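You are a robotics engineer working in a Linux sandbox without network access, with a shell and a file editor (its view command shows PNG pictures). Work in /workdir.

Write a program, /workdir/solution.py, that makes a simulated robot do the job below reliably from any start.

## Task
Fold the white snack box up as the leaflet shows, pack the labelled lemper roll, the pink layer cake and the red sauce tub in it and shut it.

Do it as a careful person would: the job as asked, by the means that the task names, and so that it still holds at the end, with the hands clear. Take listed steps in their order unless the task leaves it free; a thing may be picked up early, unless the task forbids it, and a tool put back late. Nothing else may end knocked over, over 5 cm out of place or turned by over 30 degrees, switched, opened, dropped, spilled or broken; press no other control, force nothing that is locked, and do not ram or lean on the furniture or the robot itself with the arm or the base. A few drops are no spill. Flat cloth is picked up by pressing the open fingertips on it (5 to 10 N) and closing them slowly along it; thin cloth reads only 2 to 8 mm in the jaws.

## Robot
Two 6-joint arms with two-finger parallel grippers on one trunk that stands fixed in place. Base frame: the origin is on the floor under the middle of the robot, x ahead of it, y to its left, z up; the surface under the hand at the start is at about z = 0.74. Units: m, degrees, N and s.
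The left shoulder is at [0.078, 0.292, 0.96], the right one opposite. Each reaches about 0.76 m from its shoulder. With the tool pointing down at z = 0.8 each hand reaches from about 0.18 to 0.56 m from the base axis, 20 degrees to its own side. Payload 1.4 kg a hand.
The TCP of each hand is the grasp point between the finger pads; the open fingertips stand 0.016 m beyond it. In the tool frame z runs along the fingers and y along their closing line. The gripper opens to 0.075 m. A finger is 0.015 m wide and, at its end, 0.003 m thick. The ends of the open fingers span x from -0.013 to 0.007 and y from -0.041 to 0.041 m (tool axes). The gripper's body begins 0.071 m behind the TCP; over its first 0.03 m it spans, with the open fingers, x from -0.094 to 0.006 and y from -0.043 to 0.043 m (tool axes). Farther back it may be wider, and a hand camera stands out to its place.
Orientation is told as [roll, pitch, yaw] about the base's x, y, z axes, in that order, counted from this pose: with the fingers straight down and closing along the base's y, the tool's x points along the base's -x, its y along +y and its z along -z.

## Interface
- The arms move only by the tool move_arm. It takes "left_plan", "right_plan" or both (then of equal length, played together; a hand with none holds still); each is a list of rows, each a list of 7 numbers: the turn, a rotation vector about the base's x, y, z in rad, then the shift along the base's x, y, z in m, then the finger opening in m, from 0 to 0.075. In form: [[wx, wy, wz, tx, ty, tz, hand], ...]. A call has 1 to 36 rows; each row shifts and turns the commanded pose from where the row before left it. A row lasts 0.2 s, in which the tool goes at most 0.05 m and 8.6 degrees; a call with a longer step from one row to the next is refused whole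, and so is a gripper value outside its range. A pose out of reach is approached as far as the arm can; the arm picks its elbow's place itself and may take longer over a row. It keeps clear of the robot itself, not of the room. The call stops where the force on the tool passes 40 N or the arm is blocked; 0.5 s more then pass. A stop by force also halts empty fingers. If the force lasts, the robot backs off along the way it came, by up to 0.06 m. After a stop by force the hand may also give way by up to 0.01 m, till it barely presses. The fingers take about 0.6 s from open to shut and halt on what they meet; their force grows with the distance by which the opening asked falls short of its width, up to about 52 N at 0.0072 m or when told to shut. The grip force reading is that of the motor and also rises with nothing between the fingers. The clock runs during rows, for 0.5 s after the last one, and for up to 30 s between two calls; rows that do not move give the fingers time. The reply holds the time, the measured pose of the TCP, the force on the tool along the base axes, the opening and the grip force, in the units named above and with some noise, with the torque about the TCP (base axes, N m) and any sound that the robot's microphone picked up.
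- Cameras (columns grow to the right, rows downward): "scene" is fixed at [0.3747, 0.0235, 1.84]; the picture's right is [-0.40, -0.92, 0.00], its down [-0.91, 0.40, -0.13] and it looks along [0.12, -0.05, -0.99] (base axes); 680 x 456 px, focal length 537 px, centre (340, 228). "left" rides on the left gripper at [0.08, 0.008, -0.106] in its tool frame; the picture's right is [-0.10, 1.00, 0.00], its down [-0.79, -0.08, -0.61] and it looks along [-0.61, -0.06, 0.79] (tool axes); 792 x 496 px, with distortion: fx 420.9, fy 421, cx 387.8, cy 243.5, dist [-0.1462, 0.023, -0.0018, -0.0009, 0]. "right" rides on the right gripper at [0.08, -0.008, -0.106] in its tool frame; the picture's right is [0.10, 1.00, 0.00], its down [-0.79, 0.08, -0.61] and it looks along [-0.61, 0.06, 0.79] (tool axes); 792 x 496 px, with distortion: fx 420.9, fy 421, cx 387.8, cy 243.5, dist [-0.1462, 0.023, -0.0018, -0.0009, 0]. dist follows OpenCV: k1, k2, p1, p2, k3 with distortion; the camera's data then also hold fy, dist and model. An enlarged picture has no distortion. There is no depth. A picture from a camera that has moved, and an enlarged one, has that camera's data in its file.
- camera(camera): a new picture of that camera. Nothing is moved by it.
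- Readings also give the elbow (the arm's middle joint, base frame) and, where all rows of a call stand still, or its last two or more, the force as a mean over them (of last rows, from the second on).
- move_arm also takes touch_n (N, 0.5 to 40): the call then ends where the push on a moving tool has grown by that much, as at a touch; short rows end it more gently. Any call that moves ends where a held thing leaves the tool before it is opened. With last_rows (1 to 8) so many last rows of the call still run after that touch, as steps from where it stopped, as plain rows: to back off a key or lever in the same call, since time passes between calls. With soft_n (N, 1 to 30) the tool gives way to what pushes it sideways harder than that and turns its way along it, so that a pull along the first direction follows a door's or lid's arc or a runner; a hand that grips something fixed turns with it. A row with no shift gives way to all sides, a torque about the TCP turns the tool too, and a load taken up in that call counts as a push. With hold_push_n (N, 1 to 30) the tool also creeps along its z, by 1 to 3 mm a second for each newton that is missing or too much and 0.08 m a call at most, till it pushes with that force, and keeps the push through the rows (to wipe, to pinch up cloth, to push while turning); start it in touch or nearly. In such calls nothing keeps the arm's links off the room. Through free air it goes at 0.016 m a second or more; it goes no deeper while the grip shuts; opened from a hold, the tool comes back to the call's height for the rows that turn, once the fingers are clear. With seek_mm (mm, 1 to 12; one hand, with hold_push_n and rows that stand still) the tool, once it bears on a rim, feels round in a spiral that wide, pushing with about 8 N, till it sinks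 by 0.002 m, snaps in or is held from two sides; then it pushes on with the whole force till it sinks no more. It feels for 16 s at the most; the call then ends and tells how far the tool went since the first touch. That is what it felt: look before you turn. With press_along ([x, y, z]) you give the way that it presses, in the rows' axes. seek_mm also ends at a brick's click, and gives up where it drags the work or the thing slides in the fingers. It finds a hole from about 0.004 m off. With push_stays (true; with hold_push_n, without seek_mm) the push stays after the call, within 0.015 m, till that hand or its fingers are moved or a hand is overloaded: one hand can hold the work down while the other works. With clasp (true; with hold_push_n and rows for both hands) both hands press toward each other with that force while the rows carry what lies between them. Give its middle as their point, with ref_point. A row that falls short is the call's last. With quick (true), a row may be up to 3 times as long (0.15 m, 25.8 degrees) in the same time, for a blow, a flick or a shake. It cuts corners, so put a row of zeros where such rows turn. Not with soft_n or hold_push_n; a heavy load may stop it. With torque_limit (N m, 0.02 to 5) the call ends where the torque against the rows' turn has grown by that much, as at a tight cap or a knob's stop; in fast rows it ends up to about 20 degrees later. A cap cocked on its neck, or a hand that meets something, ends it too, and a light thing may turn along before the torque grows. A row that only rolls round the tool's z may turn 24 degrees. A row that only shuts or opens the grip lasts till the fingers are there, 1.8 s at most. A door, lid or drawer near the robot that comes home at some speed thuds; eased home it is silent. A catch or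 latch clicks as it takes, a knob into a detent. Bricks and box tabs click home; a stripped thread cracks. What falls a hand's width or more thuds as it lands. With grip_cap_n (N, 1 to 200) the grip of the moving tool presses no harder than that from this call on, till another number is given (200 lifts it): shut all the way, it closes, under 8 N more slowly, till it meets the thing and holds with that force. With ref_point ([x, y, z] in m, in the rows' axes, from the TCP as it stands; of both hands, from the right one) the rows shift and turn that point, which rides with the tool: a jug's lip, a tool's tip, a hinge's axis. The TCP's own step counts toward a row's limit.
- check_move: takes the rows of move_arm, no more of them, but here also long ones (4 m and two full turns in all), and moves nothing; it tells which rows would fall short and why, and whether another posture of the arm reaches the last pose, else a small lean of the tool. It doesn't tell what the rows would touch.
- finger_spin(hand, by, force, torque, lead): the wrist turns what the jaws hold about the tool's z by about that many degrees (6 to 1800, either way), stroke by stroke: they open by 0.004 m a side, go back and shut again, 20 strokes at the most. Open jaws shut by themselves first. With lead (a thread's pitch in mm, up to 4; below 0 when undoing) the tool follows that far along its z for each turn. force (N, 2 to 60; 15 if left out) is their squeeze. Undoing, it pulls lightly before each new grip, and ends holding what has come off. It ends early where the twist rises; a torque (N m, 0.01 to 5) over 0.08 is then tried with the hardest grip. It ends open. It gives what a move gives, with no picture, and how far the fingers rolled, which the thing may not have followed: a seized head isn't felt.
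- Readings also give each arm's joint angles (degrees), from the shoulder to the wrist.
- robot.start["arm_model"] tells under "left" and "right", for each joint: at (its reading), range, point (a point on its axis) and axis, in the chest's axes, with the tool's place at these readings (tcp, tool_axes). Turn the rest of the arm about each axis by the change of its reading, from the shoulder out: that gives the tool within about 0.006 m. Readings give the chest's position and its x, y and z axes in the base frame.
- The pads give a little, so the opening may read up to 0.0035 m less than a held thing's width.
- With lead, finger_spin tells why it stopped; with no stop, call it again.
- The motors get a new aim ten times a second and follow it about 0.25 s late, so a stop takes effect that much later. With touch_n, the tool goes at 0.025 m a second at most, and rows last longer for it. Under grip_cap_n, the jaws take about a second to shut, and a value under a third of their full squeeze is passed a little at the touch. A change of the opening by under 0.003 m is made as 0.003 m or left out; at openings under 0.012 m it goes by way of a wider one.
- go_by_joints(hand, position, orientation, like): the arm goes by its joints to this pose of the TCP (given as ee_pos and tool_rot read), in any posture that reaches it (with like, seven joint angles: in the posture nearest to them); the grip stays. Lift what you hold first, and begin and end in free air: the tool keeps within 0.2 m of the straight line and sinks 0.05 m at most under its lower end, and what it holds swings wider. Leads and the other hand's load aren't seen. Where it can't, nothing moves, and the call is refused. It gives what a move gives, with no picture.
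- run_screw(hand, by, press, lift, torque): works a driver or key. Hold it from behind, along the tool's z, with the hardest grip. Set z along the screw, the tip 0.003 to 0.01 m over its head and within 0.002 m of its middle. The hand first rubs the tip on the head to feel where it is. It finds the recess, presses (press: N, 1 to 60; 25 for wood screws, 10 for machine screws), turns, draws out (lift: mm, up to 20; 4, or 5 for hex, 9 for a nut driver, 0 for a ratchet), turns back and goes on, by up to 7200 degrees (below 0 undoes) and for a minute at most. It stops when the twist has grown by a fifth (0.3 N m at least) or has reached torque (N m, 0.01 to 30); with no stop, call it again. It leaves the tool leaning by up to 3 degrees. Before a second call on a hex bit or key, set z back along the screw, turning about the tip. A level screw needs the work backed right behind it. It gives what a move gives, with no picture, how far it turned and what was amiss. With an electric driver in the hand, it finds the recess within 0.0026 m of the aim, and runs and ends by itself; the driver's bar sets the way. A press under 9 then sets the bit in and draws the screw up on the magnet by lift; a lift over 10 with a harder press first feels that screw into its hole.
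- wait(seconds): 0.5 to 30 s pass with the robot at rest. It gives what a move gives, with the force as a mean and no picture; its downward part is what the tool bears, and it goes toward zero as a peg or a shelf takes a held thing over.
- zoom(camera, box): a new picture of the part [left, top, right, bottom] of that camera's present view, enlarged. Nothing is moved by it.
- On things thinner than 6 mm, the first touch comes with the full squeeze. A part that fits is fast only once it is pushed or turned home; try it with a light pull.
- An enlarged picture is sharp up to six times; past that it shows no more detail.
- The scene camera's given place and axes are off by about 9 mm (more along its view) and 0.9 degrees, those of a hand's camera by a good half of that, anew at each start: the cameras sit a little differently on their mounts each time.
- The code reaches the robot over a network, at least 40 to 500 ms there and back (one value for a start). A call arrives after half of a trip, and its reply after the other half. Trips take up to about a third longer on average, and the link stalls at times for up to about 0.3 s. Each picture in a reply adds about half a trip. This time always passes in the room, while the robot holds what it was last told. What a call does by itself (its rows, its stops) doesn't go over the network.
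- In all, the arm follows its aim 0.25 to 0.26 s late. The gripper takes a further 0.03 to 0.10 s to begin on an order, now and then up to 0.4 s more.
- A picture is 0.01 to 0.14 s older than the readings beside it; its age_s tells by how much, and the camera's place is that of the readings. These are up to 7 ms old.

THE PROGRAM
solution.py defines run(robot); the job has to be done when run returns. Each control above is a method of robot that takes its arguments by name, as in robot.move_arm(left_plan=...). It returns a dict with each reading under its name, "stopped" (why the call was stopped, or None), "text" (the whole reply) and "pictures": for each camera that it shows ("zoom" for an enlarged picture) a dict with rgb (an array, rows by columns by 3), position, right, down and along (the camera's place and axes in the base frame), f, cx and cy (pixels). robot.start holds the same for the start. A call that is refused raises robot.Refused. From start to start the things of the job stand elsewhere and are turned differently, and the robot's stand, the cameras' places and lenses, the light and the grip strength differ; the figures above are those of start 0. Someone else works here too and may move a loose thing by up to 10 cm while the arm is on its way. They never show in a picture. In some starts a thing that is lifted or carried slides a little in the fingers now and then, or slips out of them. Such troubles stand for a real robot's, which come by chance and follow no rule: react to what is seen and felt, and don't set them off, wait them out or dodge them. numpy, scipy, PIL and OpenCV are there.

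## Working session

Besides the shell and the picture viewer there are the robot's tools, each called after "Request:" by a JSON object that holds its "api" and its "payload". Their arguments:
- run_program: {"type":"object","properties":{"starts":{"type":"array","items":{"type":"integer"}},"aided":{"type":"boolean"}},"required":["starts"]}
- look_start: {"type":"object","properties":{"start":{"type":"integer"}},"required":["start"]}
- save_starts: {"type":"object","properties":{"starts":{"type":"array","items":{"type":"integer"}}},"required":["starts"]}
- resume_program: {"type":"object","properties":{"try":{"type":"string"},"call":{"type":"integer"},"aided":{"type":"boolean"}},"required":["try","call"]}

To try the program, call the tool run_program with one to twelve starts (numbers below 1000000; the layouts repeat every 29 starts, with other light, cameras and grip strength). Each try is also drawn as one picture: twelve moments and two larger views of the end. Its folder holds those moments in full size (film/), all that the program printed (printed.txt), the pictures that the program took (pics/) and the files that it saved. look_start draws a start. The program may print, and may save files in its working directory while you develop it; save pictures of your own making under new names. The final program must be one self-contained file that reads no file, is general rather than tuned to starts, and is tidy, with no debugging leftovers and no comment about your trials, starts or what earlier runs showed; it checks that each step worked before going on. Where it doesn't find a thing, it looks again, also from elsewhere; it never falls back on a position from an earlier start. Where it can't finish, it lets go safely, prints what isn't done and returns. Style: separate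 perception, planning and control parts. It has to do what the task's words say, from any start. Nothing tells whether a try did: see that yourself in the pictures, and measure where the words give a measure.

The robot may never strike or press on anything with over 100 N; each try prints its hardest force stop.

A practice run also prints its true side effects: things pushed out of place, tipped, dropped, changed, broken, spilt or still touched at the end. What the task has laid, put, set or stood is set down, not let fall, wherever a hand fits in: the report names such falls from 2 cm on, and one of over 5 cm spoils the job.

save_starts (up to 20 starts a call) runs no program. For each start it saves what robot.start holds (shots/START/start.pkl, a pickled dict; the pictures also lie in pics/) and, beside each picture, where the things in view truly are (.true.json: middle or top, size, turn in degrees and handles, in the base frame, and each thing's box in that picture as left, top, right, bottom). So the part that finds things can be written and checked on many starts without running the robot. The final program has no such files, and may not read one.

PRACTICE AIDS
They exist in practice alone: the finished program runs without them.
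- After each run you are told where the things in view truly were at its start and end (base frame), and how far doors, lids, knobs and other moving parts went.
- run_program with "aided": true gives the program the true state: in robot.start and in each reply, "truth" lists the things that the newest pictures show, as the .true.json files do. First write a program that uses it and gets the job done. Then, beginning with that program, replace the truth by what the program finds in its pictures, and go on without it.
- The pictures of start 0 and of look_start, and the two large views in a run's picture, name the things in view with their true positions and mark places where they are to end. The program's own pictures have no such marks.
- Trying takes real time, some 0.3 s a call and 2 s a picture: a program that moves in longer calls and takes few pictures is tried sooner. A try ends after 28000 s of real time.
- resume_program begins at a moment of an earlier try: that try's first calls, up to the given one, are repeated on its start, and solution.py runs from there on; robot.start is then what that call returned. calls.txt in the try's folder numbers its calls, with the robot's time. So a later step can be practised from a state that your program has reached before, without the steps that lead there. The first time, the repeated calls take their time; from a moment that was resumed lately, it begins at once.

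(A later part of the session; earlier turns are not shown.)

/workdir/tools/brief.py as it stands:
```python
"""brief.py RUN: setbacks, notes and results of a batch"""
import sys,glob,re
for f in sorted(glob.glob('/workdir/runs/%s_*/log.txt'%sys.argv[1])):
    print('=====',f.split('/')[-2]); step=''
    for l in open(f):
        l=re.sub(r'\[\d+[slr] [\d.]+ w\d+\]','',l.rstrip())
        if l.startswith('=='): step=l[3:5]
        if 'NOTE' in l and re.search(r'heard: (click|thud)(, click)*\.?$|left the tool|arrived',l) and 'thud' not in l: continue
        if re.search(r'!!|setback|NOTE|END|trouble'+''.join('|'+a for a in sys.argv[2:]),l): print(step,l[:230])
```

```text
truly, parts that move: white snack box right outer wall turns from 90 (shut) to 0 (open) degrees: 0 at the start, 0 to 0 on the way, 0 at the end; white snack box front wall turns from 90 (shut) to 0 (open) degrees: 0 at the start, 0 to 0 on the way, 0 at the end; white snack box right wall top turns from 90 (shut) to 0 (open) degrees: 0 at the start, 0 to 0 on the way, 0 at the end; white snack box right front ear turns from 90 (shut) to 0 (open) degrees: -0 at the start, -0 to -0 on the way, -0 at the end; white snack box back wall turns from 90 (shut) to 0 (open) degrees: -0 at the start, -0 to -0 on the way, -0 at the end; white snack box left front ear turns from 90 (shut) to 0 (open) degrees: -0 at the start, -0 to -0 on the way, -0 at the end; white snack box right back ear turns from 90 (shut) to 0 (open) degrees: 0 at the start, 0 to 0 on the way, 0 at the end; white snack box right inner wall turns from 90 (shut) to 0 (open) degrees: 0 at the start, 0 to 0 on the way, 0 at the end
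FAILED in 1 lay the blank out at call 243: Setback('the layer cake is not where it was') | setbacks 30 | lid=-0.0 flap=-0.0

start 71: the program ran to its end; ended at 810 s after 327 calls; force stops 0; side effects: none; picture: runs/094_start71/film.png
truly, at the start (base frame, m): white snack box middle [0.355, -0.19, 0.741], turned -180.0 degrees; labelled lemper roll middle [0.569, 0.079, 0.757], turned -8.0 degrees; white snack box inside top [0.355, -0.194, 0.743], turned -180.0 degrees; pink layer cake middle [0.422, 0.215, 0.751], turned -25.0 degrees; red sauce tub middle [0.399, -0.62, 0.753], turned -3.0 degrees; white snack box lid middle [0.355, -0.376, 0.741], turned to -0.0 degrees (shut 90.0, open 0.0); white snack box tuck flap middle [0.355, -0.465, 0.741], turned to -0.0 degrees (shut 90.0, open 0.0); white snack box back wall middle [0.355, -0.284, 0.741], turned to -0.0 degrees (shut 90.0, open 0.0); white snack box left lid wing middle [0.466, -0.377, 0.741], turned to 0.0 degrees (shut 90.0, open 0.0); white snack box right lid wing middle [0.244, -0.377, 0.741], turned to 0.0 degrees (shut 90.0, open 0.0); white snack box left back ear middle [0.477, -0.283, 0.741], turned to 0.0 degrees (shut 90.0, open 0.0); white snack box right back ear middle [0.232, -0.283, 0.741], turned to 0.0 degrees (shut 90.0, open 0.0); white snack box left outer wall middle [0.486, -0.19, 0.741], turned to 0.0 degrees (shut 90.0, open 0.0); white snack box right outer wall middle [0.224, -0.19, 0.741], turned to -0.0 degrees (shut 90.0, open 0.0); white snack box left wall top middle [0.522, -0.19, 0.741], turned to 0.0 degrees (shut 90.0, open 0.0); white snack box right wall top middle [0.188, -0.19, 0.741], turned to -0.0 degrees (shut 90.0, open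 0.0)
truly, at the end (base frame, m): white snack box middle [0.431, 0.018, 0.741], turned -87.0 degrees; white snack box left wall top middle [0.426, 0.113, 0.807], turned to 87.6 degrees (shut 90.0, open 0.0); white snack box left front ear middle [0.392, 0.112, 0.773], turned to 89.5 degrees (shut 90.0, open 0.0); white snack box left outer wall middle [0.426, 0.117, 0.774], turned to 89.6 degrees (shut 90.0, open 0.0); white snack box right wall top middle [0.435, -0.077, 0.807], turned to 87.9 degrees (shut 90.0, open 0.0); white snack box right front ear middle [0.401, -0.078, 0.773], turned to 89.5 degrees (shut 90.0, open 0.0); white snack box left inner wall middle [0.426, 0.11, 0.775], turned to 91.8 degrees (shut 90.0, open 0.0); white snack box left lid wing middle [0.427, 0.104, 0.78], turned to 92.0 degrees (shut 90.0, open 0.0); white snack box right outer wall middle [0.435, -0.08, 0.774], turned to 89.6 degrees (shut 90.0, open 0.0); white snack box right inner wall middle [0.435, -0.073, 0.775], turned to 91.4 degrees (shut 90.0, open 0.0); white snack box right lid wing middle [0.435, -0.067, 0.78], turned to 92.4 degrees (shut 90.0, open 0.0); white snack box front wall middle [0.369, 0.015, 0.774], turned to 89.2 degrees (shut 90.0, open 0.0); white snack box tuck flap middle [0.372, 0.016, 0.773], turned to 88.6 degrees (shut 90.0, open 0.0); white snack box lid middle [0.431, 0.018, 0.804], turned to 91.0 degrees (shut 90.0, open 0.0)
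truly, parts that move: white snack box lid turns from 90 (shut) to 0 (open) degrees: -0 at the start, -4.7 to 91.1 on the way, 91 at the end; white snack box tuck flap turns from 90 (shut) to 0 (open) degrees: -0 at the start, -0 to 129 on the way, 88.6 at the end; white snack box back wall turns from 90 (shut) to 0 (open) degrees: -0 at the start, -0 to 139.1 on the way, 91.2 at the end; white snack box left lid wing turns from 90 (shut) to 0 (open) degrees: 0 at the start, 0 to 172 on the way, 92 at the end; white snack box right lid wing turns from 90 (shut) to 0 (open) degrees: 0 at the start, 0 to 172 on the way, 92.4 at the end; white snack box left back ear turns from 90 (shut) to 0 (open) degrees: 0 at the start, -3.5 to 109.3 on the way, 89.6 at the end; white snack box right back ear turns from 90 (shut) to 0 (open) degrees: 0 at the start, -1.4 to 115.6 on the way, 89.5 at the end; white snack box left outer wall turns from 90 (shut) to 0 (open) degrees: 0 at the start, -1.8 to 90 on the way, 89.6 at the end
ok | setbacks 0 | lid=91.0? flap=88.6?

start 68: the program ran to its end; ended at 751 s after 343 calls; force stops 1, the hardest at 40 N; side effects: none; picture: runs/094_start68/film.png
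truly, at the start (base frame, m): white snack box middle [0.456, 0.023, 0.741], turned 123.0 degrees; labelled lemper roll middle [0.246, 0.284, 0.757], turned 25.0 degrees; white snack box inside top [0.453, 0.021, 0.743], turned 123.0 degrees; pink layer cake middle [0.537, 0.332, 0.751], turned 115.0 degrees; red sauce tub middle [0.28, -0.288, 0.753], turned 53.0 degrees; white snack box lid middle [0.299, -0.077, 0.741], turned to -0.0 degrees (shut 90.0, open 0.0); white snack box tuck flap middle [0.225, -0.125, 0.741], turned to -0.0 degrees (shut 90.0, open 0.0); white snack box right inner wall middle [0.347, 0.194, 0.741], turned to 0.0 degrees (shut 90.0, open 0.0); white snack box right lid wing middle [0.239, 0.016, 0.741], turned to 0.0 degrees (shut 90.0, open 0.0); white snack box right wall top middle [0.366, 0.164, 0.741], turned to 0.0 degrees (shut 90.0, open 0.0); white snack box right back ear middle [0.312, 0.077, 0.741], turned to 0.0 degrees (shut 90.0, open 0.0); white snack box right outer wall middle [0.386, 0.134, 0.741], turned to 0.0 degrees (shut 90.0, open 0.0); white snack box back wall middle [0.377, -0.027, 0.741], turned to -0.0 degrees (shut 90.0, open 0.0); white snack box left lid wing middle [0.359, -0.171, 0.741], turned to 0.0 degrees (shut 90.0, open 0.0); white snack box left back ear middle [0.444, -0.13, 0.741], turned to 0.0 degrees (shut 90.0, open 0.0); white snack box right front ear middle [0.468, 0.176, 0.741], turned to -0.0 degrees (shut 90.0, open 0.0)
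truly, at the end (base frame, m): white snack box middle [0.422, 0.012, 0.741], turned -86.0 degrees; white snack box right front ear middle [0.395, -0.085, 0.773], turned to 89.5 degrees (shut 90.0, open 0.0); white snack box right wall top middle [0.429, -0.083, 0.807], turned to 87.9 degrees (shut 90.0, open 0.0); white snack box left wall top middle [0.415, 0.107, 0.806], turned to 90.7 degrees (shut 90.0, open 0.0); white snack box left front ear middle [0.381, 0.104, 0.773], turned to 89.5 degrees (shut 90.0, open 0.0); white snack box right outer wall middle [0.429, -0.086, 0.774], turned to 89.6 degrees (shut 90.0, open 0.0); white snack box left outer wall middle [0.415, 0.11, 0.774], turned to 89.6 degrees (shut 90.0, open 0.0); white snack box right inner wall middle [0.429, -0.079, 0.775], turned to 91.5 degrees (shut 90.0, open 0.0); white snack box right lid wing middle [0.429, -0.074, 0.78], turned to 91.2 degrees (shut 90.0, open 0.0); white snack box left inner wall middle [0.415, 0.103, 0.774], turned to 88.7 degrees (shut 90.0, open 0.0); white snack box left lid wing middle [0.416, 0.099, 0.78], turned to 90.2 degrees (shut 90.0, open 0.0); white snack box front wall middle [0.36, 0.007, 0.774], turned to 89.2 degrees (shut 90.0, open 0.0); white snack box tuck flap middle [0.363, 0.008, 0.773], turned to 88.6 degrees (shut 90.0, open 0.0)
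truly, parts that move: white snack box lid turns from 90 (shut) to 0 (open) degrees: -0 at the start, -5 to 91 on the way, 91 at the end; white snack box tuck flap turns from 90 (shut) to 0 (open) degrees: -0 at the start, -0 to 132.3 on the way, 88.6 at the end; white snack box right inner wall turns from 90 (shut) to 0 (open) degrees: 0 at the start, 0 to 112.5 on the way, 91.5 at the end; white snack box right lid wing turns from 90 (shut) to 0 (open) degrees: 0 at the start, 0 to 172 on the way, 91.2 at the end; white snack box right wall top turns from 90 (shut) to 0 (open) degrees: 0 at the start, 0 to 90.7 on the way, 87.9 at the end; white snack box right back ear turns from 90 (shut) to 0 (open) degrees: 0 at the start, -1.1 to 117.2 on the way, 89.6 at the end; white snack box right outer wall turns from 90 (shut) to 0 (open) degrees: 0 at the start, 0 to 90.3 on the way, 89.6 at the end; white snack box back wall turns from 90 (shut) to 0 (open) degrees: -0 at the start, -0 to 139.1 on the way, 91.2 at the end
ok | setbacks 0 | lid=91.0? flap=88.6?

start 69: the program ran to its end; ended at 773 s after 352 calls; force stops 0; side effects: none; picture: runs/094_start69/film.png
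truly, at the start (base frame, m): white snack box middle [0.472, -0.197, 0.741], turned -94.0 degrees; labelled lemper roll middle [0.706, 0.162, 0.757], turned 50.0 degrees; white snack box inside top [0.476, -0.197, 0.743], turned -94.0 degrees; pink layer cake middle [0.44, 0.25, 0.751], turned 176.0 degrees; red sauce tub middle [0.369, -0.499, 0.753], turned -14.0 degrees; white snack box right front ear middle [0.371, -0.312, 0.741], turned to -0.0 degrees (shut 90.0, open 0.0); white snack box right outer wall middle [0.462, -0.327, 0.741], turned to 0.0 degrees (shut 90.0, open 0.0); white snack box right wall top middle [0.46, -0.363, 0.741], turned to 0.0 degrees (shut 90.0, open 0.0); white snack box right inner wall middle [0.457, -0.398, 0.741], turned to 0.0 degrees (shut 90.0, open 0.0); white snack box front wall middle [0.379, -0.19, 0.741], turned to 0.0 degrees (shut 90.0, open 0.0); white snack box right back ear middle [0.555, -0.326, 0.741], turned to 0.0 degrees (shut 90.0, open 0.0); white snack box back wall middle [0.566, -0.204, 0.741], turned to -0.0 degrees (shut 90.0, open 0.0); white snack box left front ear middle [0.389, -0.068, 0.741], turned to -0.0 degrees (shut 90.0, open 0.0); white snack box left inner wall middle [0.487, 0.005, 0.741], turned to 0.0 degrees (shut 90.0, open 0.0); white snack box left wall top middle [0.485, -0.03, 0.741], turned to 0.0 degrees (shut 90.0, open 0.0); white snack box right lid wing middle [0.651, -0.322, 0.741], turned to 0.0 degrees (shut 90.0, open 0.0)
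truly, at the end (base frame, m): white snack box middle [0.399, -0.042, 0.741], turned -69.0 degrees; labelled lemper roll middle [0.387, 0.008, 0.76], turned 112.0 degrees; white snack box inside top [0.403, -0.041, 0.743], turned -69.0 degrees; pink layer cake middle [0.399, -0.043, 0.754], turned -62.0 degrees; red sauce tub middle [0.415, -0.096, 0.756], turned 54.0 degrees; white snack box right front ear middle [0.401, -0.143, 0.773], turned to 89.5 degrees (shut 90.0, open 0.0); white snack box right wall top middle [0.433, -0.131, 0.807], turned to 87.2 degrees (shut 90.0, open 0.0); white snack box right lid wing middle [0.453, -0.115, 0.861], turned to 90.5 degrees (shut 90.0, open 0.0); white snack box right outer wall middle [0.434, -0.135, 0.774], turned to 89.6 degrees (shut 90.0, open 0.0); white snack box right inner wall middle [0.431, -0.128, 0.775], turned to 92.2 degrees (shut 90.0, open 0.0); white snack box left lid wing middle [0.4, 0.076, 0.865], turned to 13.5 degrees (shut 90.0, open 0.0); white snack box tuck flap middle [0.408, -0.039, 0.936], turned to 54.2 degrees (shut 90.0, open 0.0); white snack box front wall middle [0.341, -0.064, 0.774], turned to 89.6 degrees (shut 90.0, open 0.0); white snack box left wall top middle [0.365, 0.047, 0.807], turned to 89.3 degrees (shut 90.0, open 0.0); white snack box left outer wall middle [0.364, 0.05, 0.774], turned to 89.6 degrees (shut 90.0, open 0.0); white snack box lid middle [0.444, -0.025, 0.865], turned to 11.0 degrees (shut 90.0, open 0.0)
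truly, parts that move: white snack box right front ear turns from 90 (shut) to 0 (open) degrees: -0 at the start, -0 to 90.6 on the way, 89.5 at the end; white snack box right outer wall turns from 90 (shut) to 0 (open) degrees: 0 at the start, 0 to 90.3 on the way, 89.6 at the end; white snack box right wall top turns from 90 (shut) to 0 (open) degrees: 0 at the start, -0.1 to 89.9 on the way, 87.2 at the end; white snack box right inner wall turns from 90 (shut) to 0 (open) degrees: 0 at the start, 0 to 118.6 on the way, 92.2 at the end; white snack box front wall turns from 90 (shut) to 0 (open) degrees: 0 at the start, -3.5 to 117.1 on the way, 89.6 at the end; white snack box right back ear turns from 90 (shut) to 0 (open) degrees: 0 at the start, -1.2 to 115.7 on the way, 89.6 at the end; white snack box back wall turns from 90 (shut) to 0 (open) degrees: -0 at the start, -0 to 138.8 on the way, 90.6 at the end; white snack box left front ear turns from 90 (shut) to 0 (open) degrees: -0 at the start, -0.1 to 91.2 on the way, 89.5 at the end
ok | setbacks 2 | lid=11.0? flap=54.2

start 70: the program ran to its end; ended at 542 s after 284 calls; force stops 0; side effects: none; picture: runs/094_start70/film.png
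truly, at the start (base frame, m): white snack box middle [0.41, -0.198, 0.741], turned -49.0 degrees; labelled lemper roll middle [0.492, 0.176, 0.757], turned -26.0 degrees; white snack box inside top [0.413, -0.196, 0.743], turned -49.0 degrees; pink layer cake middle [0.258, 0.075, 0.751], turned 73.0 degrees; red sauce tub middle [0.314, -0.522, 0.753], turned 105.0 degrees; white snack box front wall middle [0.339, -0.26, 0.741], turned to 0.0 degrees (shut 90.0, open 0.0); white snack box left inner wall middle [0.277, -0.046, 0.741], turned to 0.0 degrees (shut 90.0, open 0.0); white snack box left wall top middle [0.3, -0.073, 0.741], turned to 0.0 degrees (shut 90.0, open 0.0); white snack box left outer wall middle [0.324, -0.1, 0.741], turned to 0.0 degrees (shut 90.0, open 0.0); white snack box right front ear middle [0.42, -0.352, 0.741], turned to -0.0 degrees (shut 90.0, open 0.0); white snack box left back ear middle [0.399, -0.045, 0.741], turned to 0.0 degrees (shut 90.0, open 0.0); white snack box left front ear middle [0.26, -0.167, 0.741], turned to -0.0 degrees (shut 90.0, open 0.0); white snack box right outer wall middle [0.496, -0.297, 0.741], turned to 0.0 degrees (shut 90.0, open 0.0); white snack box right wall top middle [0.519, -0.324, 0.741], turned to 0.0 degrees (shut 90.0, open 0.0); white snack box left lid wing middle [0.478, 0.008, 0.741], turned to 0.0 degrees (shut 90.0, open 0.0); white snack box back wall middle [0.481, -0.137, 0.741], turned to -0.0 degrees (shut 90.0, open 0.0)
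truly, at the end (base frame, m): white snack box middle [0.434, 0.001, 0.741], turned -91.0 degrees; labelled lemper roll middle [0.579, 0.322, 0.757], turned 93.0 degrees; white snack box inside top [0.438, 0.001, 0.743], turned -91.0 degrees; pink layer cake middle [0.372, -0.424, 0.751], turned -51.0 degrees; red sauce tub middle [0.314, -0.522, 0.753], turned 105.0 degrees; white snack box right inner wall middle [0.432, -0.15, 0.823], turned to 1.0 degrees (shut 90.0, open 0.0); white snack box right wall top middle [0.432, -0.147, 0.788], turned to 42.9 degrees (shut 90.0, open 0.0); white snack box left wall top middle [0.435, 0.096, 0.807], turned to 83.8 degrees (shut 90.0, open 0.0); white snack box left front ear middle [0.4, 0.096, 0.773], turned to 89.5 degrees (shut 90.0, open 0.0); white snack box right outer wall middle [0.432, -0.122, 0.763], turned to 41.2 degrees (shut 90.0, open 0.0); white snack box left lid wing middle [0.5, 0.111, 0.867], turned to 1.4 degrees (shut 90.0, open 0.0); white snack box right front ear middle [0.398, -0.094, 0.773], turned to 90.1 degrees (shut 90.0, open 0.0); white snack box right lid wing middle [0.497, -0.111, 0.867], turned to 1.3 degrees (shut 90.0, open 0.0); white snack box left outer wall middle [0.435, 0.099, 0.774], turned to 89.6 degrees (shut 90.0, open 0.0); white snack box left inner wall middle [0.435, 0.092, 0.775], turned to 95.6 degrees (shut 90.0, open 0.0); white snack box left back ear middle [0.47, 0.095, 0.774], turned to 89.5 degrees (shut 90.0, open 0.0)
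truly, parts that move: white snack box front wall turns from 90 (shut) to 0 (open) degrees: 0 at the start, -2.8 to 116.8 on the way, 88.4 at the end; white snack box left inner wall turns from 90 (shut) to 0 (open) degrees: 0 at the start, -0.1 to 121.3 on the way, 95.6 at the end; white snack box left wall top turns from 90 (shut) to 0 (open) degrees: 0 at the start, 0 to 90 on the way, 83.8 at the end; white snack box left outer wall turns from 90 (shut) to 0 (open) degrees: 0 at the start, -1.9 to 90.4 on the way, 89.6 at the end; white snack box right front ear turns from 90 (shut) to 0 (open) degrees: -0 at the start, -0.3 to 90.8 on the way, 90.1 at the end; white snack box left back ear turns from 90 (shut) to 0 (open) degrees: 0 at the start, -1.5 to 113.3 on the way, 89.5 at the end; white snack box left front ear turns from 90 (shut) to 0 (open) degrees: -0 at the start, -0 to 91.1 on the way, 89.5 at the end; white snack box right outer wall turns from 90 (shut) to 0 (open) degrees: 0 at the start, -1.9 to 82 on the way, 41.2 at the end
FAILED in 9 roll the second side wall in at call 282: Setback('the finger missed the edge of a side wall') | setbacks 5 | lid=-0.1? flap=0.8?

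start 72: the program ran to its end; ended at 684 s after 298 calls; force stops 0; side effects: none; picture: runs/094_start72/film.png
truly, at the start (base frame, m): white snack box middle [0.368, 0.118, 0.741], turned -148.0 degrees; labelled lemper roll middle [0.306, 0.317, 0.757], turned -152.0 degrees; white snack box inside top [0.37, 0.115, 0.743], turned -148.0 degrees; pink layer cake middle [0.443, 0.348, 0.751], turned -47.0 degrees; red sauce tub middle [0.418, -0.27, 0.753], turned -20.0 degrees; white snack box right back ear middle [0.315, -0.026, 0.741], turned to 0.0 degrees (shut 90.0, open 0.0); white snack box right wall top middle [0.227, 0.029, 0.741], turned to -0.0 degrees (shut 90.0, open 0.0); white snack box right outer wall middle [0.258, 0.048, 0.741], turned to -0.0 degrees (shut 90.0, open 0.0); white snack box right inner wall middle [0.198, 0.01, 0.741], turned to -0.0 degrees (shut 90.0, open 0.0); white snack box right lid wing middle [0.375, -0.1, 0.741], turned to 0.0 degrees (shut 90.0, open 0.0); white snack box left front ear middle [0.422, 0.262, 0.741], turned to -0.0 degrees (shut 90.0, open 0.0); white snack box back wall middle [0.419, 0.039, 0.741], turned to -0.0 degrees (shut 90.0, open 0.0); white snack box front wall middle [0.318, 0.197, 0.741], turned to 0.0 degrees (shut 90.0, open 0.0); white snack box right front ear middle [0.215, 0.131, 0.741], turned to -0.0 degrees (shut 90.0, open 0.0); white snack box lid middle [0.468, -0.039, 0.741], turned to -0.0 degrees (shut 90.0, open 0.0); white snack box left outer wall middle [0.479, 0.188, 0.741], turned to 0.0 degrees (shut 90.0, open 0.0)
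truly, at the end (base frame, m): white snack box middle [0.43, 0.013, 0.741], turned -87.0 degrees; white snack box left wall top middle [0.425, 0.108, 0.807], turned to 87.6 degrees (shut 90.0, open 0.0); white snack box left front ear middle [0.39, 0.106, 0.773], turned to 89.5 degrees (shut 90.0, open 0.0); white snack box right wall top middle [0.435, -0.082, 0.807], turned to 88.0 degrees (shut 90.0, open 0.0); white snack box right front ear middle [0.401, -0.084, 0.773], turned to 89.5 degrees (shut 90.0, open 0.0); white snack box left outer wall middle [0.424, 0.111, 0.774], turned to 89.6 degrees (shut 90.0, open 0.0); white snack box left inner wall middle [0.425, 0.104, 0.775], turned to 91.8 degrees (shut 90.0, open 0.0); white snack box left lid wing middle [0.426, 0.099, 0.78], turned to 92.8 degrees (shut 90.0, open 0.0); white snack box right outer wall middle [0.435, -0.085, 0.774], turned to 89.6 degrees (shut 90.0, open 0.0); white snack box right inner wall middle [0.435, -0.078, 0.775], turned to 91.3 degrees (shut 90.0, open 0.0); white snack box right lid wing middle [0.435, -0.073, 0.78], turned to 92.6 degrees (shut 90.0, open 0.0); white snack box front wall middle [0.368, 0.01, 0.774], turned to 89.2 degrees (shut 90.0, open 0.0); white snack box tuck flap middle [0.371, 0.01, 0.773], turned to 88.6 degrees (shut 90.0, open 0.0); white snack box lid middle [0.43, 0.013, 0.804], turned to 91.0 degrees (shut 90.0, open 0.0)
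truly, parts that move: white snack box right back ear turns from 90 (shut) to 0 (open) degrees: 0 at the start, -1.1 to 118.6 on the way, 89.5 at the end; white snack box right wall top turns from 90 (shut) to 0 (open) degrees: -0 at the start, -0.1 to 90.3 on the way, 88 at the end; white snack box right outer wall turns from 90 (shut) to 0 (open) degrees: -0 at the start, -0 to 90.3 on the way, 89.6 at the end; white snack box right inner wall turns from 90 (shut) to 0 (open) degrees: -0 at the start, -0 to 112.7 on the way, 91.3 at the end; white snack box right lid wing turns from 90 (shut) to 0 (open) degrees: 0 at the start, 0 to 172 on the way, 92.6 at the end; white snack box left front ear turns from 90 (shut) to 0 (open) degrees: -0 at the start, -0 to 90.6 on the way, 89.5 at the end; white snack box back wall turns from 90 (shut) to 0 (open) degrees: -0 at the start, -0 to 139.2 on the way, 91.2 at the end; white snack box front wall turns from 90 (shut) to 0 (open) degrees: 0 at the start, -6.5 to 116.7 on the way, 89.2 at the end
ok | setbacks 0 | lid=91.0? flap=88.6?

start 73: the program ran to its end; ended at 882 s after 372 calls; force stops 0; side effects: none; picture: runs/094_start73/film.png
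truly, at the start (base frame, m): white snack box middle [0.445, -0.114, 0.741], turned -71.0 degrees; labelled lemper roll middle [0.416, 0.283, 0.757], turned 18.0 degrees; white snack box inside top [0.449, -0.113, 0.743], turned -71.0 degrees; pink layer cake middle [0.549, 0.203, 0.751], turned 162.0 degrees; red sauce tub middle [0.404, -0.402, 0.753], turned 171.0 degrees; white snack box front wall middle [0.356, -0.144, 0.741], turned to 0.0 degrees (shut 90.0, open 0.0); white snack box left inner wall middle [0.38, 0.077, 0.741], turned to 0.0 degrees (shut 90.0, open 0.0); white snack box right front ear middle [0.397, -0.26, 0.741], turned to -0.0 degrees (shut 90.0, open 0.0); white snack box left wall top middle [0.391, 0.044, 0.741], turned to 0.0 degrees (shut 90.0, open 0.0); white snack box left outer wall middle [0.403, 0.01, 0.741], turned to 0.0 degrees (shut 90.0, open 0.0); white snack box left front ear middle [0.318, -0.028, 0.741], turned to -0.0 degrees (shut 90.0, open 0.0); white snack box right outer wall middle [0.487, -0.238, 0.741], turned to 0.0 degrees (shut 90.0, open 0.0); white snack box right wall top middle [0.499, -0.272, 0.741], turned to 0.0 degrees (shut 90.0, open 0.0); white snack box left back ear middle [0.493, 0.032, 0.741], turned to 0.0 degrees (shut 90.0, open 0.0); white snack box right inner wall middle [0.51, -0.306, 0.741], turned to 0.0 degrees (shut 90.0, open 0.0); white snack box back wall middle [0.534, -0.084, 0.741], turned to -0.0 degrees (shut 90.0, open 0.0)
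truly, at the end (base frame, m): white snack box middle [0.417, -0.047, 0.741], turned -73.0 degrees; labelled lemper roll middle [0.407, 0.0, 0.76], turned 109.0 degrees; pink layer cake middle [0.419, -0.05, 0.754], turned -65.0 degrees; red sauce tub middle [0.433, -0.103, 0.756], turned -167.0 degrees; white snack box right front ear middle [0.412, -0.148, 0.773], turned to 89.5 degrees (shut 90.0, open 0.0); white snack box right wall top middle [0.445, -0.138, 0.807], turned to 89.3 degrees (shut 90.0, open 0.0); white snack box right lid wing middle [0.46, -0.124, 0.857], turned to 91.5 degrees (shut 90.0, open 0.0); white snack box right outer wall middle [0.446, -0.142, 0.774], turned to 89.6 degrees (shut 90.0, open 0.0); white snack box right inner wall middle [0.444, -0.135, 0.775], turned to 90.1 degrees (shut 90.0, open 0.0); white snack box tuck flap middle [0.413, -0.049, 0.927], turned to 59.8 degrees (shut 90.0, open 0.0); white snack box front wall middle [0.358, -0.066, 0.774], turned to 89.9 degrees (shut 90.0, open 0.0); white snack box left lid wing middle [0.419, 0.069, 0.862], turned to 15.8 degrees (shut 90.0, open 0.0); white snack box lid middle [0.457, -0.035, 0.864], turned to 16.6 degrees (shut 90.0, open 0.0); white snack box left wall top middle [0.389, 0.044, 0.807], turned to 89.5 degrees (shut 90.0, open 0.0); white snack box left outer wall middle [0.388, 0.047, 0.774], turned to 89.6 degrees (shut 90.0, open 0.0); white snack box left inner wall middle [0.39, 0.04, 0.775], turned to 89.9 degrees (shut 90.0, open 0.0)
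truly, parts that move: white snack box front wall turns from 90 (shut) to 0 (open) degrees: 0 at the start, -1.6 to 117.2 on the way, 89.9 at the end; white snack box left inner wall turns from 90 (shut) to 0 (open) degrees: 0 at the start, 0 to 111.2 on the way, 89.9 at the end; white snack box right front ear turns from 90 (shut) to 0 (open) degrees: -0 at the start, -0.4 to 91.4 on the way, 89.5 at the end; white snack box left wall top turns from 90 (shut) to 0 (open) degrees: 0 at the start, 0 to 91 on the way, 89.5 at the end; white snack box left outer wall turns from 90 (shut) to 0 (open) degrees: 0 at the start, 0 to 90.3 on the way, 89.6 at the end; white snack box left front ear turns from 90 (shut) to 0 (open) degrees: -0 at the start, -0 to 91.7 on the way, 89.5 at the end; white snack box right outer wall turns from 90 (shut) to 0 (open) degrees: 0 at the start, -2 to 90.3 on the way, 89.6 at the end; white snack box right wall top turns from 90 (shut) to 0 (open) degrees: 0 at the start, 0 to 91.9 on the way, 89.3 at the end
FAILED in 17 shut the lid at call 370: Setback('the right hand does not have the card') | setbacks 6 | lid=16.6 flap=59.8

start 74: the program ran to its end; ended at 369 s after 217 calls; force stops 0; side effects: none; picture: runs/094_start74/film.png
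truly, at the start (base frame, m): white snack box middle [0.476, -0.036, 0.741], turned 35.0 degrees; labelled lemper roll middle [0.491, 0.357, 0.757], turned 178.0 degrees; white snack box inside top [0.473, -0.033, 0.743], turned 35.0 degrees; pink layer cake middle [0.54, 0.252, 0.751], turned 40.0 degrees; red sauce tub middle [0.473, -0.343, 0.753], turned -113.0 degrees; white snack box left wall top middle [0.339, -0.131, 0.741], turned to -0.0 degrees (shut 90.0, open 0.0); white snack box left inner wall middle [0.31, -0.152, 0.741], turned to -0.0 degrees (shut 90.0, open 0.0); white snack box left outer wall middle [0.368, -0.111, 0.741], turned to -0.0 degrees (shut 90.0, open 0.0); white snack box left back ear middle [0.322, -0.03, 0.741], turned to 0.0 degrees (shut 90.0, open 0.0); white snack box lid middle [0.369, 0.117, 0.741], turned to -0.0 degrees (shut 90.0, open 0.0); white snack box tuck flap middle [0.318, 0.19, 0.741], turned to -0.0 degrees (shut 90.0, open 0.0); white snack box left front ear middle [0.428, -0.182, 0.741], turned to -0.0 degrees (shut 90.0, open 0.0); white snack box left lid wing middle [0.277, 0.054, 0.741], turned to 0.0 degrees (shut 90.0, open 0.0); white snack box back wall middle [0.422, 0.041, 0.741], turned to -0.0 degrees (shut 90.0, open 0.0); white snack box right lid wing middle [0.46, 0.181, 0.741], turned to 0.0 degrees (shut 90.0, open 0.0); white snack box front wall middle [0.529, -0.113, 0.741], turned to 0.0 degrees (shut 90.0, open 0.0)
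truly, at the end (base frame, m): white snack box middle [0.422, -0.055, 0.762], turned -71.0 degrees; labelled lemper roll middle [0.494, 0.398, 0.757], turned -77.0 degrees; white snack box inside top [0.426, -0.054, 0.762], turned -71.0 degrees; pink layer cake middle [0.573, 0.318, 0.751], turned 92.0 degrees; red sauce tub middle [0.464, -0.424, 0.753], turned 141.0 degrees; white snack box right front ear middle [0.405, -0.191, 0.813], turned to 0.0 degrees (shut 90.0, open 0.0); white snack box left inner wall middle [0.355, 0.135, 0.762], turned to -0.0 degrees (shut 90.0, open 0.0); white snack box right inner wall middle [0.488, -0.246, 0.762], turned to 0.0 degrees (shut 90.0, open 0.0); white snack box right wall top middle [0.477, -0.213, 0.762], turned to -0.0 degrees (shut 90.0, open 0.0); white snack box left wall top middle [0.367, 0.102, 0.762], turned to -0.0 degrees (shut 90.0, open 0.0); white snack box right outer wall middle [0.465, -0.179, 0.762], turned to 0.2 degrees (shut 90.0, open 0.0); white snack box front wall middle [0.365, -0.075, 0.814], turned to 67.1 degrees (shut 90.0, open 0.0); white snack box left front ear middle [0.324, 0.04, 0.813], turned to 0.1 degrees (shut 90.0, open 0.0); white snack box left outer wall middle [0.379, 0.068, 0.762], turned to 0.0 degrees (shut 90.0, open 0.0); white snack box left back ear middle [0.466, 0.09, 0.743], turned to 0.9 degrees (shut 90.0, open 0.0); white snack box right back ear middle [0.546, -0.142, 0.742], turned to 0.4 degrees (shut 90.0, open 0.0)
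truly, parts that move: white snack box left wall top turns from 90 (shut) to 0 (open) degrees: -0 at the start, -0.1 to -0 on the way, -0 at the end; white snack box left inner wall turns from 90 (shut) to 0 (open) degrees: -0 at the start, -0 to -0 on the way, -0 at the end; white snack box left outer wall turns from 90 (shut) to 0 (open) degrees: -0 at the start, -0 to 2.5 on the way, 0 at the end; white snack box left back ear turns from 90 (shut) to 0 (open) degrees: 0 at the start, -0.9 to 1.3 on the way, 0.9 at the end; white snack box lid turns from 90 (shut) to 0 (open) degrees: -0 at the start, -0 to 0.6 on the way, 0.6 at the end; white snack box tuck flap turns from 90 (shut) to 0 (open) degrees: -0 at the start, -0 to -0 on the way, 0 at the end; white snack box left front ear turns from 90 (shut) to 0 (open) degrees: -0 at the start, -0 to 0.1 on the way, 0.1 at the end; white snack box left lid wing turns from 90 (shut) to 0 (open) degrees: 0 at the start, 0 to 0.1 on the way, 0.1 at the end
FAILED in 2 raise the front and back walls at call 215: Setback('the box is not to be seen') | setbacks 5 | lid=0.6? flap=0.0?

start 75: the program ran to its end; ended at 867 s after 433 calls; force stops 2, the hardest at 40 N; side effects: sb cake broken; picture: runs/094_start75/film.png
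truly, at the start (base frame, m): white snack box middle [0.577, -0.238, 0.741], turned 130.0 degrees; labelled lemper roll middle [0.681, 0.054, 0.757], turned 83.0 degrees; white snack box inside top [0.574, -0.24, 0.743], turned 130.0 degrees; pink layer cake middle [0.43, 0.071, 0.751], turned -123.0 degrees; red sauce tub middle [0.403, -0.547, 0.753], turned -168.0 degrees; white snack box right lid wing middle [0.362, -0.273, 0.741], turned to 0.0 degrees (shut 90.0, open 0.0); white snack box lid middle [0.434, -0.358, 0.741], turned to -0.0 degrees (shut 90.0, open 0.0); white snack box tuck flap middle [0.366, -0.415, 0.741], turned to -0.0 degrees (shut 90.0, open 0.0); white snack box right back ear middle [0.427, -0.203, 0.741], turned to 0.0 degrees (shut 90.0, open 0.0); white snack box back wall middle [0.505, -0.298, 0.741], turned to -0.0 degrees (shut 90.0, open 0.0); white snack box left lid wing middle [0.505, -0.443, 0.741], turned to 0.0 degrees (shut 90.0, open 0.0); white snack box right outer wall middle [0.493, -0.137, 0.741], turned to 0.0 degrees (shut 90.0, open 0.0); white snack box left back ear middle [0.585, -0.391, 0.741], turned to 0.0 degrees (shut 90.0, open 0.0); white snack box right wall top middle [0.47, -0.11, 0.741], turned to 0.0 degrees (shut 90.0, open 0.0); white snack box right inner wall middle [0.447, -0.083, 0.741], turned to 0.0 degrees (shut 90.0, open 0.0); white snack box left outer wall middle [0.661, -0.338, 0.741], turned to 0.0 degrees (shut 90.0, open 0.0)
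truly, at the end (base frame, m): white snack box middle [0.374, -0.05, 0.741], turned -76.0 degrees; labelled lemper roll middle [0.37, 0.002, 0.76], turned 104.0 degrees; white snack box inside top [0.377, -0.049, 0.743], turned -76.0 degrees; pink layer cake middle [0.378, -0.045, 0.754], turned -73.0 degrees; red sauce tub middle [0.391, -0.104, 0.756], turned -137.0 degrees; white snack box right lid wing middle [0.439, -0.147, 0.864], turned to 17.9 degrees (shut 90.0, open 0.0); white snack box right wall top middle [0.397, -0.143, 0.807], turned to 89.2 degrees (shut 90.0, open 0.0); white snack box right outer wall middle [0.398, -0.146, 0.774], turned to 89.6 degrees (shut 90.0, open 0.0); white snack box right inner wall middle [0.396, -0.139, 0.775], turned to 90.2 degrees (shut 90.0, open 0.0); white snack box right back ear middle [0.429, -0.134, 0.772], turned to 89.6 degrees (shut 90.0, open 0.0); white snack box left lid wing middle [0.374, 0.046, 0.86], turned to 76.1 degrees (shut 90.0, open 0.0); white snack box tuck flap middle [0.381, -0.048, 0.937], turned to 48.6 degrees (shut 90.0, open 0.0); white snack box front wall middle [0.314, -0.065, 0.774], turned to 89.6 degrees (shut 90.0, open 0.0); white snack box left wall top middle [0.35, 0.042, 0.807], turned to 87.7 degrees (shut 90.0, open 0.0); white snack box left outer wall middle [0.349, 0.045, 0.774], turned to 89.6 degrees (shut 90.0, open 0.0); white snack box left inner wall middle [0.351, 0.038, 0.775], turned to 91.6 degrees (shut 90.0, open 0.0)
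truly, parts that move: white snack box right lid wing turns from 90 (shut) to 0 (open) degrees: 0 at the start, 0 to 27.4 on the way, 17.9 at the end; white snack box lid turns from 90 (shut) to 0 (open) degrees: -0 at the start, -3.2 to 33.3 on the way, 11.9 at the end; white snack box tuck flap turns from 90 (shut) to 0 (open) degrees: -0 at the start, -0 to 101.6 on the way, 48.6 at the end; white snack box right back ear turns from 90 (shut) to 0 (open) degrees: 0 at the start, -1.5 to 117.5 on the way, 89.6 at the end; white snack box back wall turns from 90 (shut) to 0 (open) degrees: -0 at the start, -0 to 139.2 on the way, 91 at the end; white snack box left lid wing turns from 90 (shut) to 0 (open) degrees: 0 at the start, 0 to 172 on the way, 76.1 at the end; white snack box right outer wall turns from 90 (shut) to 0 (open) degrees: 0 at the start, 0 to 90.4 on the way, 89.6 at the end; white snack box left back ear turns from 90 (shut) to 0 (open) degrees: 0 at the start, -3.8 to 91.1 on the way, 89.6 at the end
FAILED in 17 shut the lid at call 431: Setback('the box is not to be seen') | setbacks 6 | lid=11.9? flap=48.6

start 76: the program ran to its end; ended at 792 s after 332 calls; force stops 0; side effects: none; picture: runs/094_start76/film.png
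truly, at the start (base frame, m): white snack box middle [0.503, -0.262, 0.741], turned -8.0 degrees; labelled lemper roll middle [0.655, 0.149, 0.757], turned -122.0 degrees; white snack box inside top [0.503, -0.258, 0.743], turned -8.0 degrees; pink layer cake middle [0.425, 0.073, 0.751], turned -149.0 degrees; red sauce tub middle [0.441, -0.605, 0.753], turned -19.0 degrees; white snack box left front ear middle [0.368, -0.336, 0.741], turned to -0.0 degrees (shut 90.0, open 0.0); white snack box left outer wall middle [0.373, -0.243, 0.741], turned to 0.0 degrees (shut 90.0, open 0.0); white snack box left wall top middle [0.337, -0.238, 0.741], turned to 0.0 degrees (shut 90.0, open 0.0); white snack box left inner wall middle [0.302, -0.233, 0.741], turned to 0.0 degrees (shut 90.0, open 0.0); white snack box front wall middle [0.489, -0.354, 0.741], turned to 0.0 degrees (shut 90.0, open 0.0); white snack box left back ear middle [0.394, -0.153, 0.741], turned to 0.0 degrees (shut 90.0, open 0.0); white snack box back wall middle [0.516, -0.168, 0.741], turned to -0.0 degrees (shut 90.0, open 0.0); white snack box right front ear middle [0.611, -0.371, 0.741], turned to -0.0 degrees (shut 90.0, open 0.0); white snack box right outer wall middle [0.632, -0.28, 0.741], turned to 0.0 degrees (shut 90.0, open 0.0); white snack box left lid wing middle [0.419, -0.061, 0.741], turned to 0.0 degrees (shut 90.0, open 0.0); white snack box right wall top middle [0.668, -0.285, 0.741], turned to 0.0 degrees (shut 90.0, open 0.0)
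truly, at the end (base frame, m): white snack box middle [0.434, 0.002, 0.741], turned -88.0 degrees; white snack box left wall top middle [0.431, 0.097, 0.807], turned to 83.3 degrees (shut 90.0, open 0.0); white snack box left front ear middle [0.397, 0.096, 0.773], turned to 89.5 degrees (shut 90.0, open 0.0); white snack box left outer wall middle [0.431, 0.1, 0.774], turned to 89.6 degrees (shut 90.0, open 0.0); white snack box right wall top middle [0.437, -0.093, 0.807], turned to 88.1 degrees (shut 90.0, open 0.0); white snack box right front ear middle [0.403, -0.094, 0.773], turned to 89.5 degrees (shut 90.0, open 0.0); white snack box left inner wall middle [0.431, 0.093, 0.775], turned to 96.0 degrees (shut 90.0, open 0.0); white snack box left lid wing middle [0.432, 0.088, 0.78], turned to 91.4 degrees (shut 90.0, open 0.0); white snack box right outer wall middle [0.437, -0.097, 0.774], turned to 89.6 degrees (shut 90.0, open 0.0); white snack box right inner wall middle [0.437, -0.09, 0.775], turned to 91.3 degrees (shut 90.0, open 0.0); white snack box right lid wing middle [0.437, -0.085, 0.78], turned to 90.8 degrees (shut 90.0, open 0.0); white snack box front wall middle [0.372, 0.0, 0.774], turned to 89.2 degrees (shut 90.0, open 0.0); white snack box tuck flap middle [0.375, 0.0, 0.773], turned to 88.6 degrees (shut 90.0, open 0.0); white snack box lid middle [0.434, 0.002, 0.804], turned to 91.1 degrees (shut 90.0, open 0.0)
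truly, parts that move: white snack box left front ear turns from 90 (shut) to 0 (open) degrees: -0 at the start, -0 to 91.4 on the way, 89.5 at the end; white snack box left outer wall turns from 90 (shut) to 0 (open) degrees: 0 at the start, 0 to 90.4 on the way, 89.6 at the end; white snack box left wall top turns from 90 (shut) to 0 (open) degrees: 0 at the start, 0 to 86.1 on the way, 83.3 at the end; white snack box left inner wall turns from 90 (shut) to 0 (open) degrees: 0 at the start, 0 to 121.5 on the way, 96 at the end; white snack box front wall turns from 90 (shut) to 0 (open) degrees: 0 at the start, -3.2 to 117.4 on the way, 89.2 at the end; white snack box left back ear turns from 90 (shut) to 0 (open) degrees: 0 at the start, -1.5 to 114.4 on the way, 89.6 at the end; white snack box back wall turns from 90 (shut) to 0 (open) degrees: -0 at the start, -0 to 138.6 on the way, 91.1 at the end; white snack box right front ear turns from 90 (shut) to 0 (open) degrees: -0 at the start, -0.4 to 91.3 on the way, 89.5 at the end
ok | setbacks 1 | lid=91.1? flap=88.6?
```

```bash
cd /workdir
python3 tools/brief.py 094 | grep -v '!!' | awk '/^=====/{n=0} {n++; if(n<14)print}' | cut -c1-190
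```

```text
===== 094_start119
1  #45 setback: the layer cake is not where it was r(-240,-135,61)F(-0,-1,-1)o68 box d(-10,11,1) |
1  #52 setback: the layer cake is not where it was r(-241,-128,62)F(-0,-0,-0)o68 box d(-9,11,1) |
1  #61 setback: the layer cake is not where it was box d(-9,11,1) |
1  #68 setback: the layer cake is not where it was r(-242,-136,60)F(0,-0,-0)o68 box d(-9,11,1) |
1  #77 setback: the layer cake is not where it was box d(-9,11,1) |
1  #79 setback: the layer cake is not where it was box d(-9,11,1) |
1  #89 setback: the layer cake is not where it was box d(-9,11,1) |
1  #98 setback: the layer cake is not where it was box d(-9,11,1) |
1  #107 setback: the layer cake is not where it was box d(-9,11,1) |
1  #116 setback: the layer cake is not where it was box d(-9,11,1) |
1  #123 setback: the layer cake is not where it was r(-246,-134,62)F(-0,-1,-1)o67 box d(-9,11,1) |
1  #125 setback: the layer cake is not where it was box d(-9,11,1) |
===== 094_start140
1  #33 setback: the lemper roll is not where it was r(97,-229,189)F(0,0,1)o75 box d(-11,5,2) |
1  #58 setback: the layer cake is not in the fingers box d(-11,5,2) |
1  #67 setback: the layer cake is not where it was r(99,-227,188)F(-0,0,1)o75 box d(-11,5,2) |
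1  #76 setback: the layer cake is not where it was r(99,-228,188)F(-0,0,1)o75 box d(-11,5,2) |
1  #85 setback: the layer cake is not where it was r(99,-228,188)F(-0,0,1)o75 box d(-11,5,2) |
1  #94 setback: the layer cake is not where it was r(99,-228,188)F(-0,0,1)o75 box d(-11,5,2) |
1  #96 setback: the layer cake is not where it was r(99,-228,188)F(-0,0,1)o75 box d(-11,5,2) |
1  #106 setback: the layer cake is not where it was r(99,-228,188)F(-0,0,1)o75 box d(-11,5,2) |
1  #115 setback: the layer cake is not where it was r(99,-228,188)F(-0,0,1)o75 box d(-11,5,2) |
1  #124 setback: the layer cake is not where it was r(99,-228,188)F(-0,0,1)o75 box d(-11,5,2) |
1  #133 setback: the layer cake is not where it was r(99,-228,188)F(0,0,1)o75 box d(-11,5,2) |
1  #142 setback: the layer cake is not where it was r(99,-228,188)F(0,0,1)o75 box d(-11,5,2) |
===== 094_start68
8    NOTE 207 stopped in row 1 (right hand): the force on the tool passed its limit at 40 N (the readings are from after the stop); the commanded pose is now the measured one
17 END ok | front=89.2 back=91.2? lid=91.0? flap=88.6? fe+=89.5 be+=89.6? o+=89.6 r+=87.9 i+=91.5 w+=91.2 fe-=89.5 be-=89.6 o-=89.6 r-=90.7 i-=88.7 w-=90.2
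===== 094_start69
1  #42 setback: the layer cake is not where it was r(215,-171,186)F(-1,0,3)o75 box d(-7,13,1) |
16 #318 setback: a panel has sprung back to 26 degrees l(-141,24,144)F(0,1,1)o64 r(88,-17,49)F(1,2,-11)o9 box d(-11,-0,7) |
17 END ok | front=89.6 back=90.6? lid=11.0? flap=54.2 fe+=89.5 be+=89.6? o+=89.6 r+=87.2 i+=92.2 w+=90.5 fe-=89.5? be-=89.6 o-=89.6 r-=89.3 i-=90.0? w-=13.5
===== 094_start70
9  #215 setback: the finger missed the edge of a side wall l(-102,-39,66)F(1,0,-8)o9 r(45,1,73)F(-0,0,-4)o72 box d(-8,12,2) |
9  #224 setback: the finger missed the edge of a side wall l(-91,-44,66)F(0,0,-8)o9 r(52,-8,61)F(-0,0,-2)o72 box d(5,3,-1) |
9  #242 setback: the finger missed the edge of a side wall l(-90,-14,53)F(-0,0,-10)o9 r(54,-11,61)F(-0,1,-3)o72 box d(4,0,-1) |
9  #260 setback: the finger missed the edge of a side wall l(-88,-11,55)F(-0,0,-10)o9 r(54,-9,61)F(-0,1,-2)o72 box d(5,4,-1) |
9  #278 setback: the finger missed the edge of a side wall l(-89,-12,53)F(-0,-1,-9)o9 r(56,-10,62)F(-1,1,-3)o72 box d(4,2,-1) |
9  END FAILED in 9 roll the second side wall in at call 282: Setback('the finger missed the edge of a side wall') | front=88.4? back=88.2? flap=0.8? fe+=90.1 be+=85.9 o+=41.2 r+=42.9 i+=1.0 
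===== 094_start71
17 END ok | front=89.2 back=91.2? lid=91.0? flap=88.6? fe+=89.5 be+=89.5? o+=89.6 r+=87.9 i+=91.4 w+=92.4 fe-=89.5 be-=89.6 o-=89.6 r-=87.6 i-=91.8 w-=92.0
===== 094_start72
17 END ok | front=89.2 back=91.2? lid=91.0? flap=88.6? fe+=89.5 be+=89.5? o+=89.6 r+=88.0 i+=91.3 w+=92.6 fe-=89.5 be-=89.6 o-=89.6 r-=87.6 i-=91.8 w-=92.8
===== 094_start73
11 #225 setback: the lemper roll is not where it was box d(-12,-1,2) |
17   NOTE 332 stopped in row 12 (left hand): the arm was blocked (hand on something outside); the commanded pose is now the measured one
17 #332 setback: stopped in row 12 (left hand): the arm was blocked (hand on something outside); the commanded pose is now the measured one l(-4,33,111)F(0,0,0)o62 box d(47,-5,10) | back=91.
17 #344 setback: the right hand does not have the card r(31,-58,39)F(-0,-0,-1)o0 box d(-11,42,1) |
17 #352 setback: the right hand does not have the card r(30,-58,40)F(-0,-0,-1)o0 box d(-12,42,1) |
17 #360 setback: the right hand does not have the card r(29,-59,38)F(0,-0,0)o0 box d(-12,42,1) |
17 #368 setback: the right hand does not have the card r(29,-59,40)F(-0,0,-1)o0 box d(-12,42,1) |
17 END FAILED in 17 shut the lid at call 370: Setback('the right hand does not have the card') | front=89.9 back=90.9? lid=16.6 flap=59.8 fe+=89.5 be+=89.8? o+=89.6 r+=89.3 i+=90.1 w+=91.5 f
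===== 094_start74
2  #159 setback: the box is not to be seen l(-224,-1,211)F(0,0,-1)o75 r(45,-134,210)F(-0,0,0)o75 box d(-4,-18,-8) tilt19 | front=67.1
2  #172 setback: the box is not to be seen l(-224,-1,209)F(-0,0,1)o75 r(42,-136,211)F(0,0,-1)o75 box d(-4,-18,-8) tilt19 |
2  #185 setback: the box is not to be seen l(-225,2,208)F(-0,-0,1)o75 r(43,-137,209)F(0,0,0)o75 box d(-4,-18,-8) tilt19 |
2  #198 setback: the box is not to be seen l(-224,0,210)F(-0,0,-0)o75 r(42,-135,211)F(0,0,-0)o75 box d(-4,-18,-8) tilt19 |
2  #211 setback: the box is not to be seen l(-224,2,209)F(-0,0,0)o75 r(43,-135,210)F(0,-0,0)o75 box d(-4,-18,-8) tilt19 |
2  END FAILED in 2 raise the front and back walls at call 215: Setback('the box is not to be seen') | front=67.1 back=19.6? be-=0.9
===== 094_start75
8    NOTE 208 stopped in row 1 (right hand): the force on the tool passed its limit at 40 N (the readings are from after the stop); the commanded pose is now the measured one
9    NOTE 228 stopped in row 2 (left hand): the force on the tool passed its limit at 40 N (the readings are from after the stop); the commanded pose is now the measured one
16 #334 setback: a panel has sprung back to 22 degrees l(-138,24,140)F(-2,-1,2)o63 r(86,5,52)F(0,1,-11)o9 box d(2,-8,6) |
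17 #375 setback: the box is not to be seen l(-151,-71,211)F(-0,0,-0)o75 r(149,-83,209)F(0,-0,0)o75 box d(50,-45,12) | lid=11.9 flap=48.6 w+=17.9 w-=76.1
17 #388 setback: the box is not to be seen l(-155,-75,210)F(0,0,-0)o75 r(148,-82,212)F(-0,0,-1)o75 box d(50,-45,12) |
17 #401 setback: the box is not to be seen l(-149,-74,209)F(-0,0,0)o75 r(147,-86,210)F(0,0,-0)o75 box d(50,-45,12) |
17 #414 setback: the box is not to be seen l(-154,-73,210)F(0,0,-0)o75 r(149,-83,207)F(0,-0,2)o75 box d(50,-45,12) |
17 #427 setback: the box is not to be seen l(-151,-76,210)F(-0,0,-0)o75 r(150,-81,209)F(-0,-0,0)o75 box d(50,-45,12) |
17 END FAILED in 17 shut the lid at call 431: Setback('the box is not to be seen') | front=89.6 back=91.0? lid=11.9? flap=48.6 fe+=89.5? be+=89.6 o+=89.6 r+=89.2 i+=90.2 w+=17.9 fe-=89.5? be
===== 094_start76
11 #224 setback: the lemper roll is not where it was box d(-0,7,0) |
17 END ok | front=89.2 back=91.1? lid=91.1? flap=88.6? fe+=89.5 be+=89.6? o+=89.6 r+=88.1 i+=91.3 w+=90.8 fe-=89.5 be-=89.6 o-=89.6 r-=83.3 i-=96.0 w-=91.4
===== 094_start92
8    NOTE 191 stopped in row 1 (left hand): the force on the tool passed its limit at 40 N (the readings are from after the stop); the commanded pose is now the measured one
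17 END ok | front=89.2 back=91.2? lid=91.0? flap=88.6? fe+=89.5 be+=89.6? o+=89.6 r+=89.9 i+=89.4 w+=90.8 fe-=89.5 be-=89.6 o-=89.6 r-=89.1 i-=90.3 w-=89.8
```

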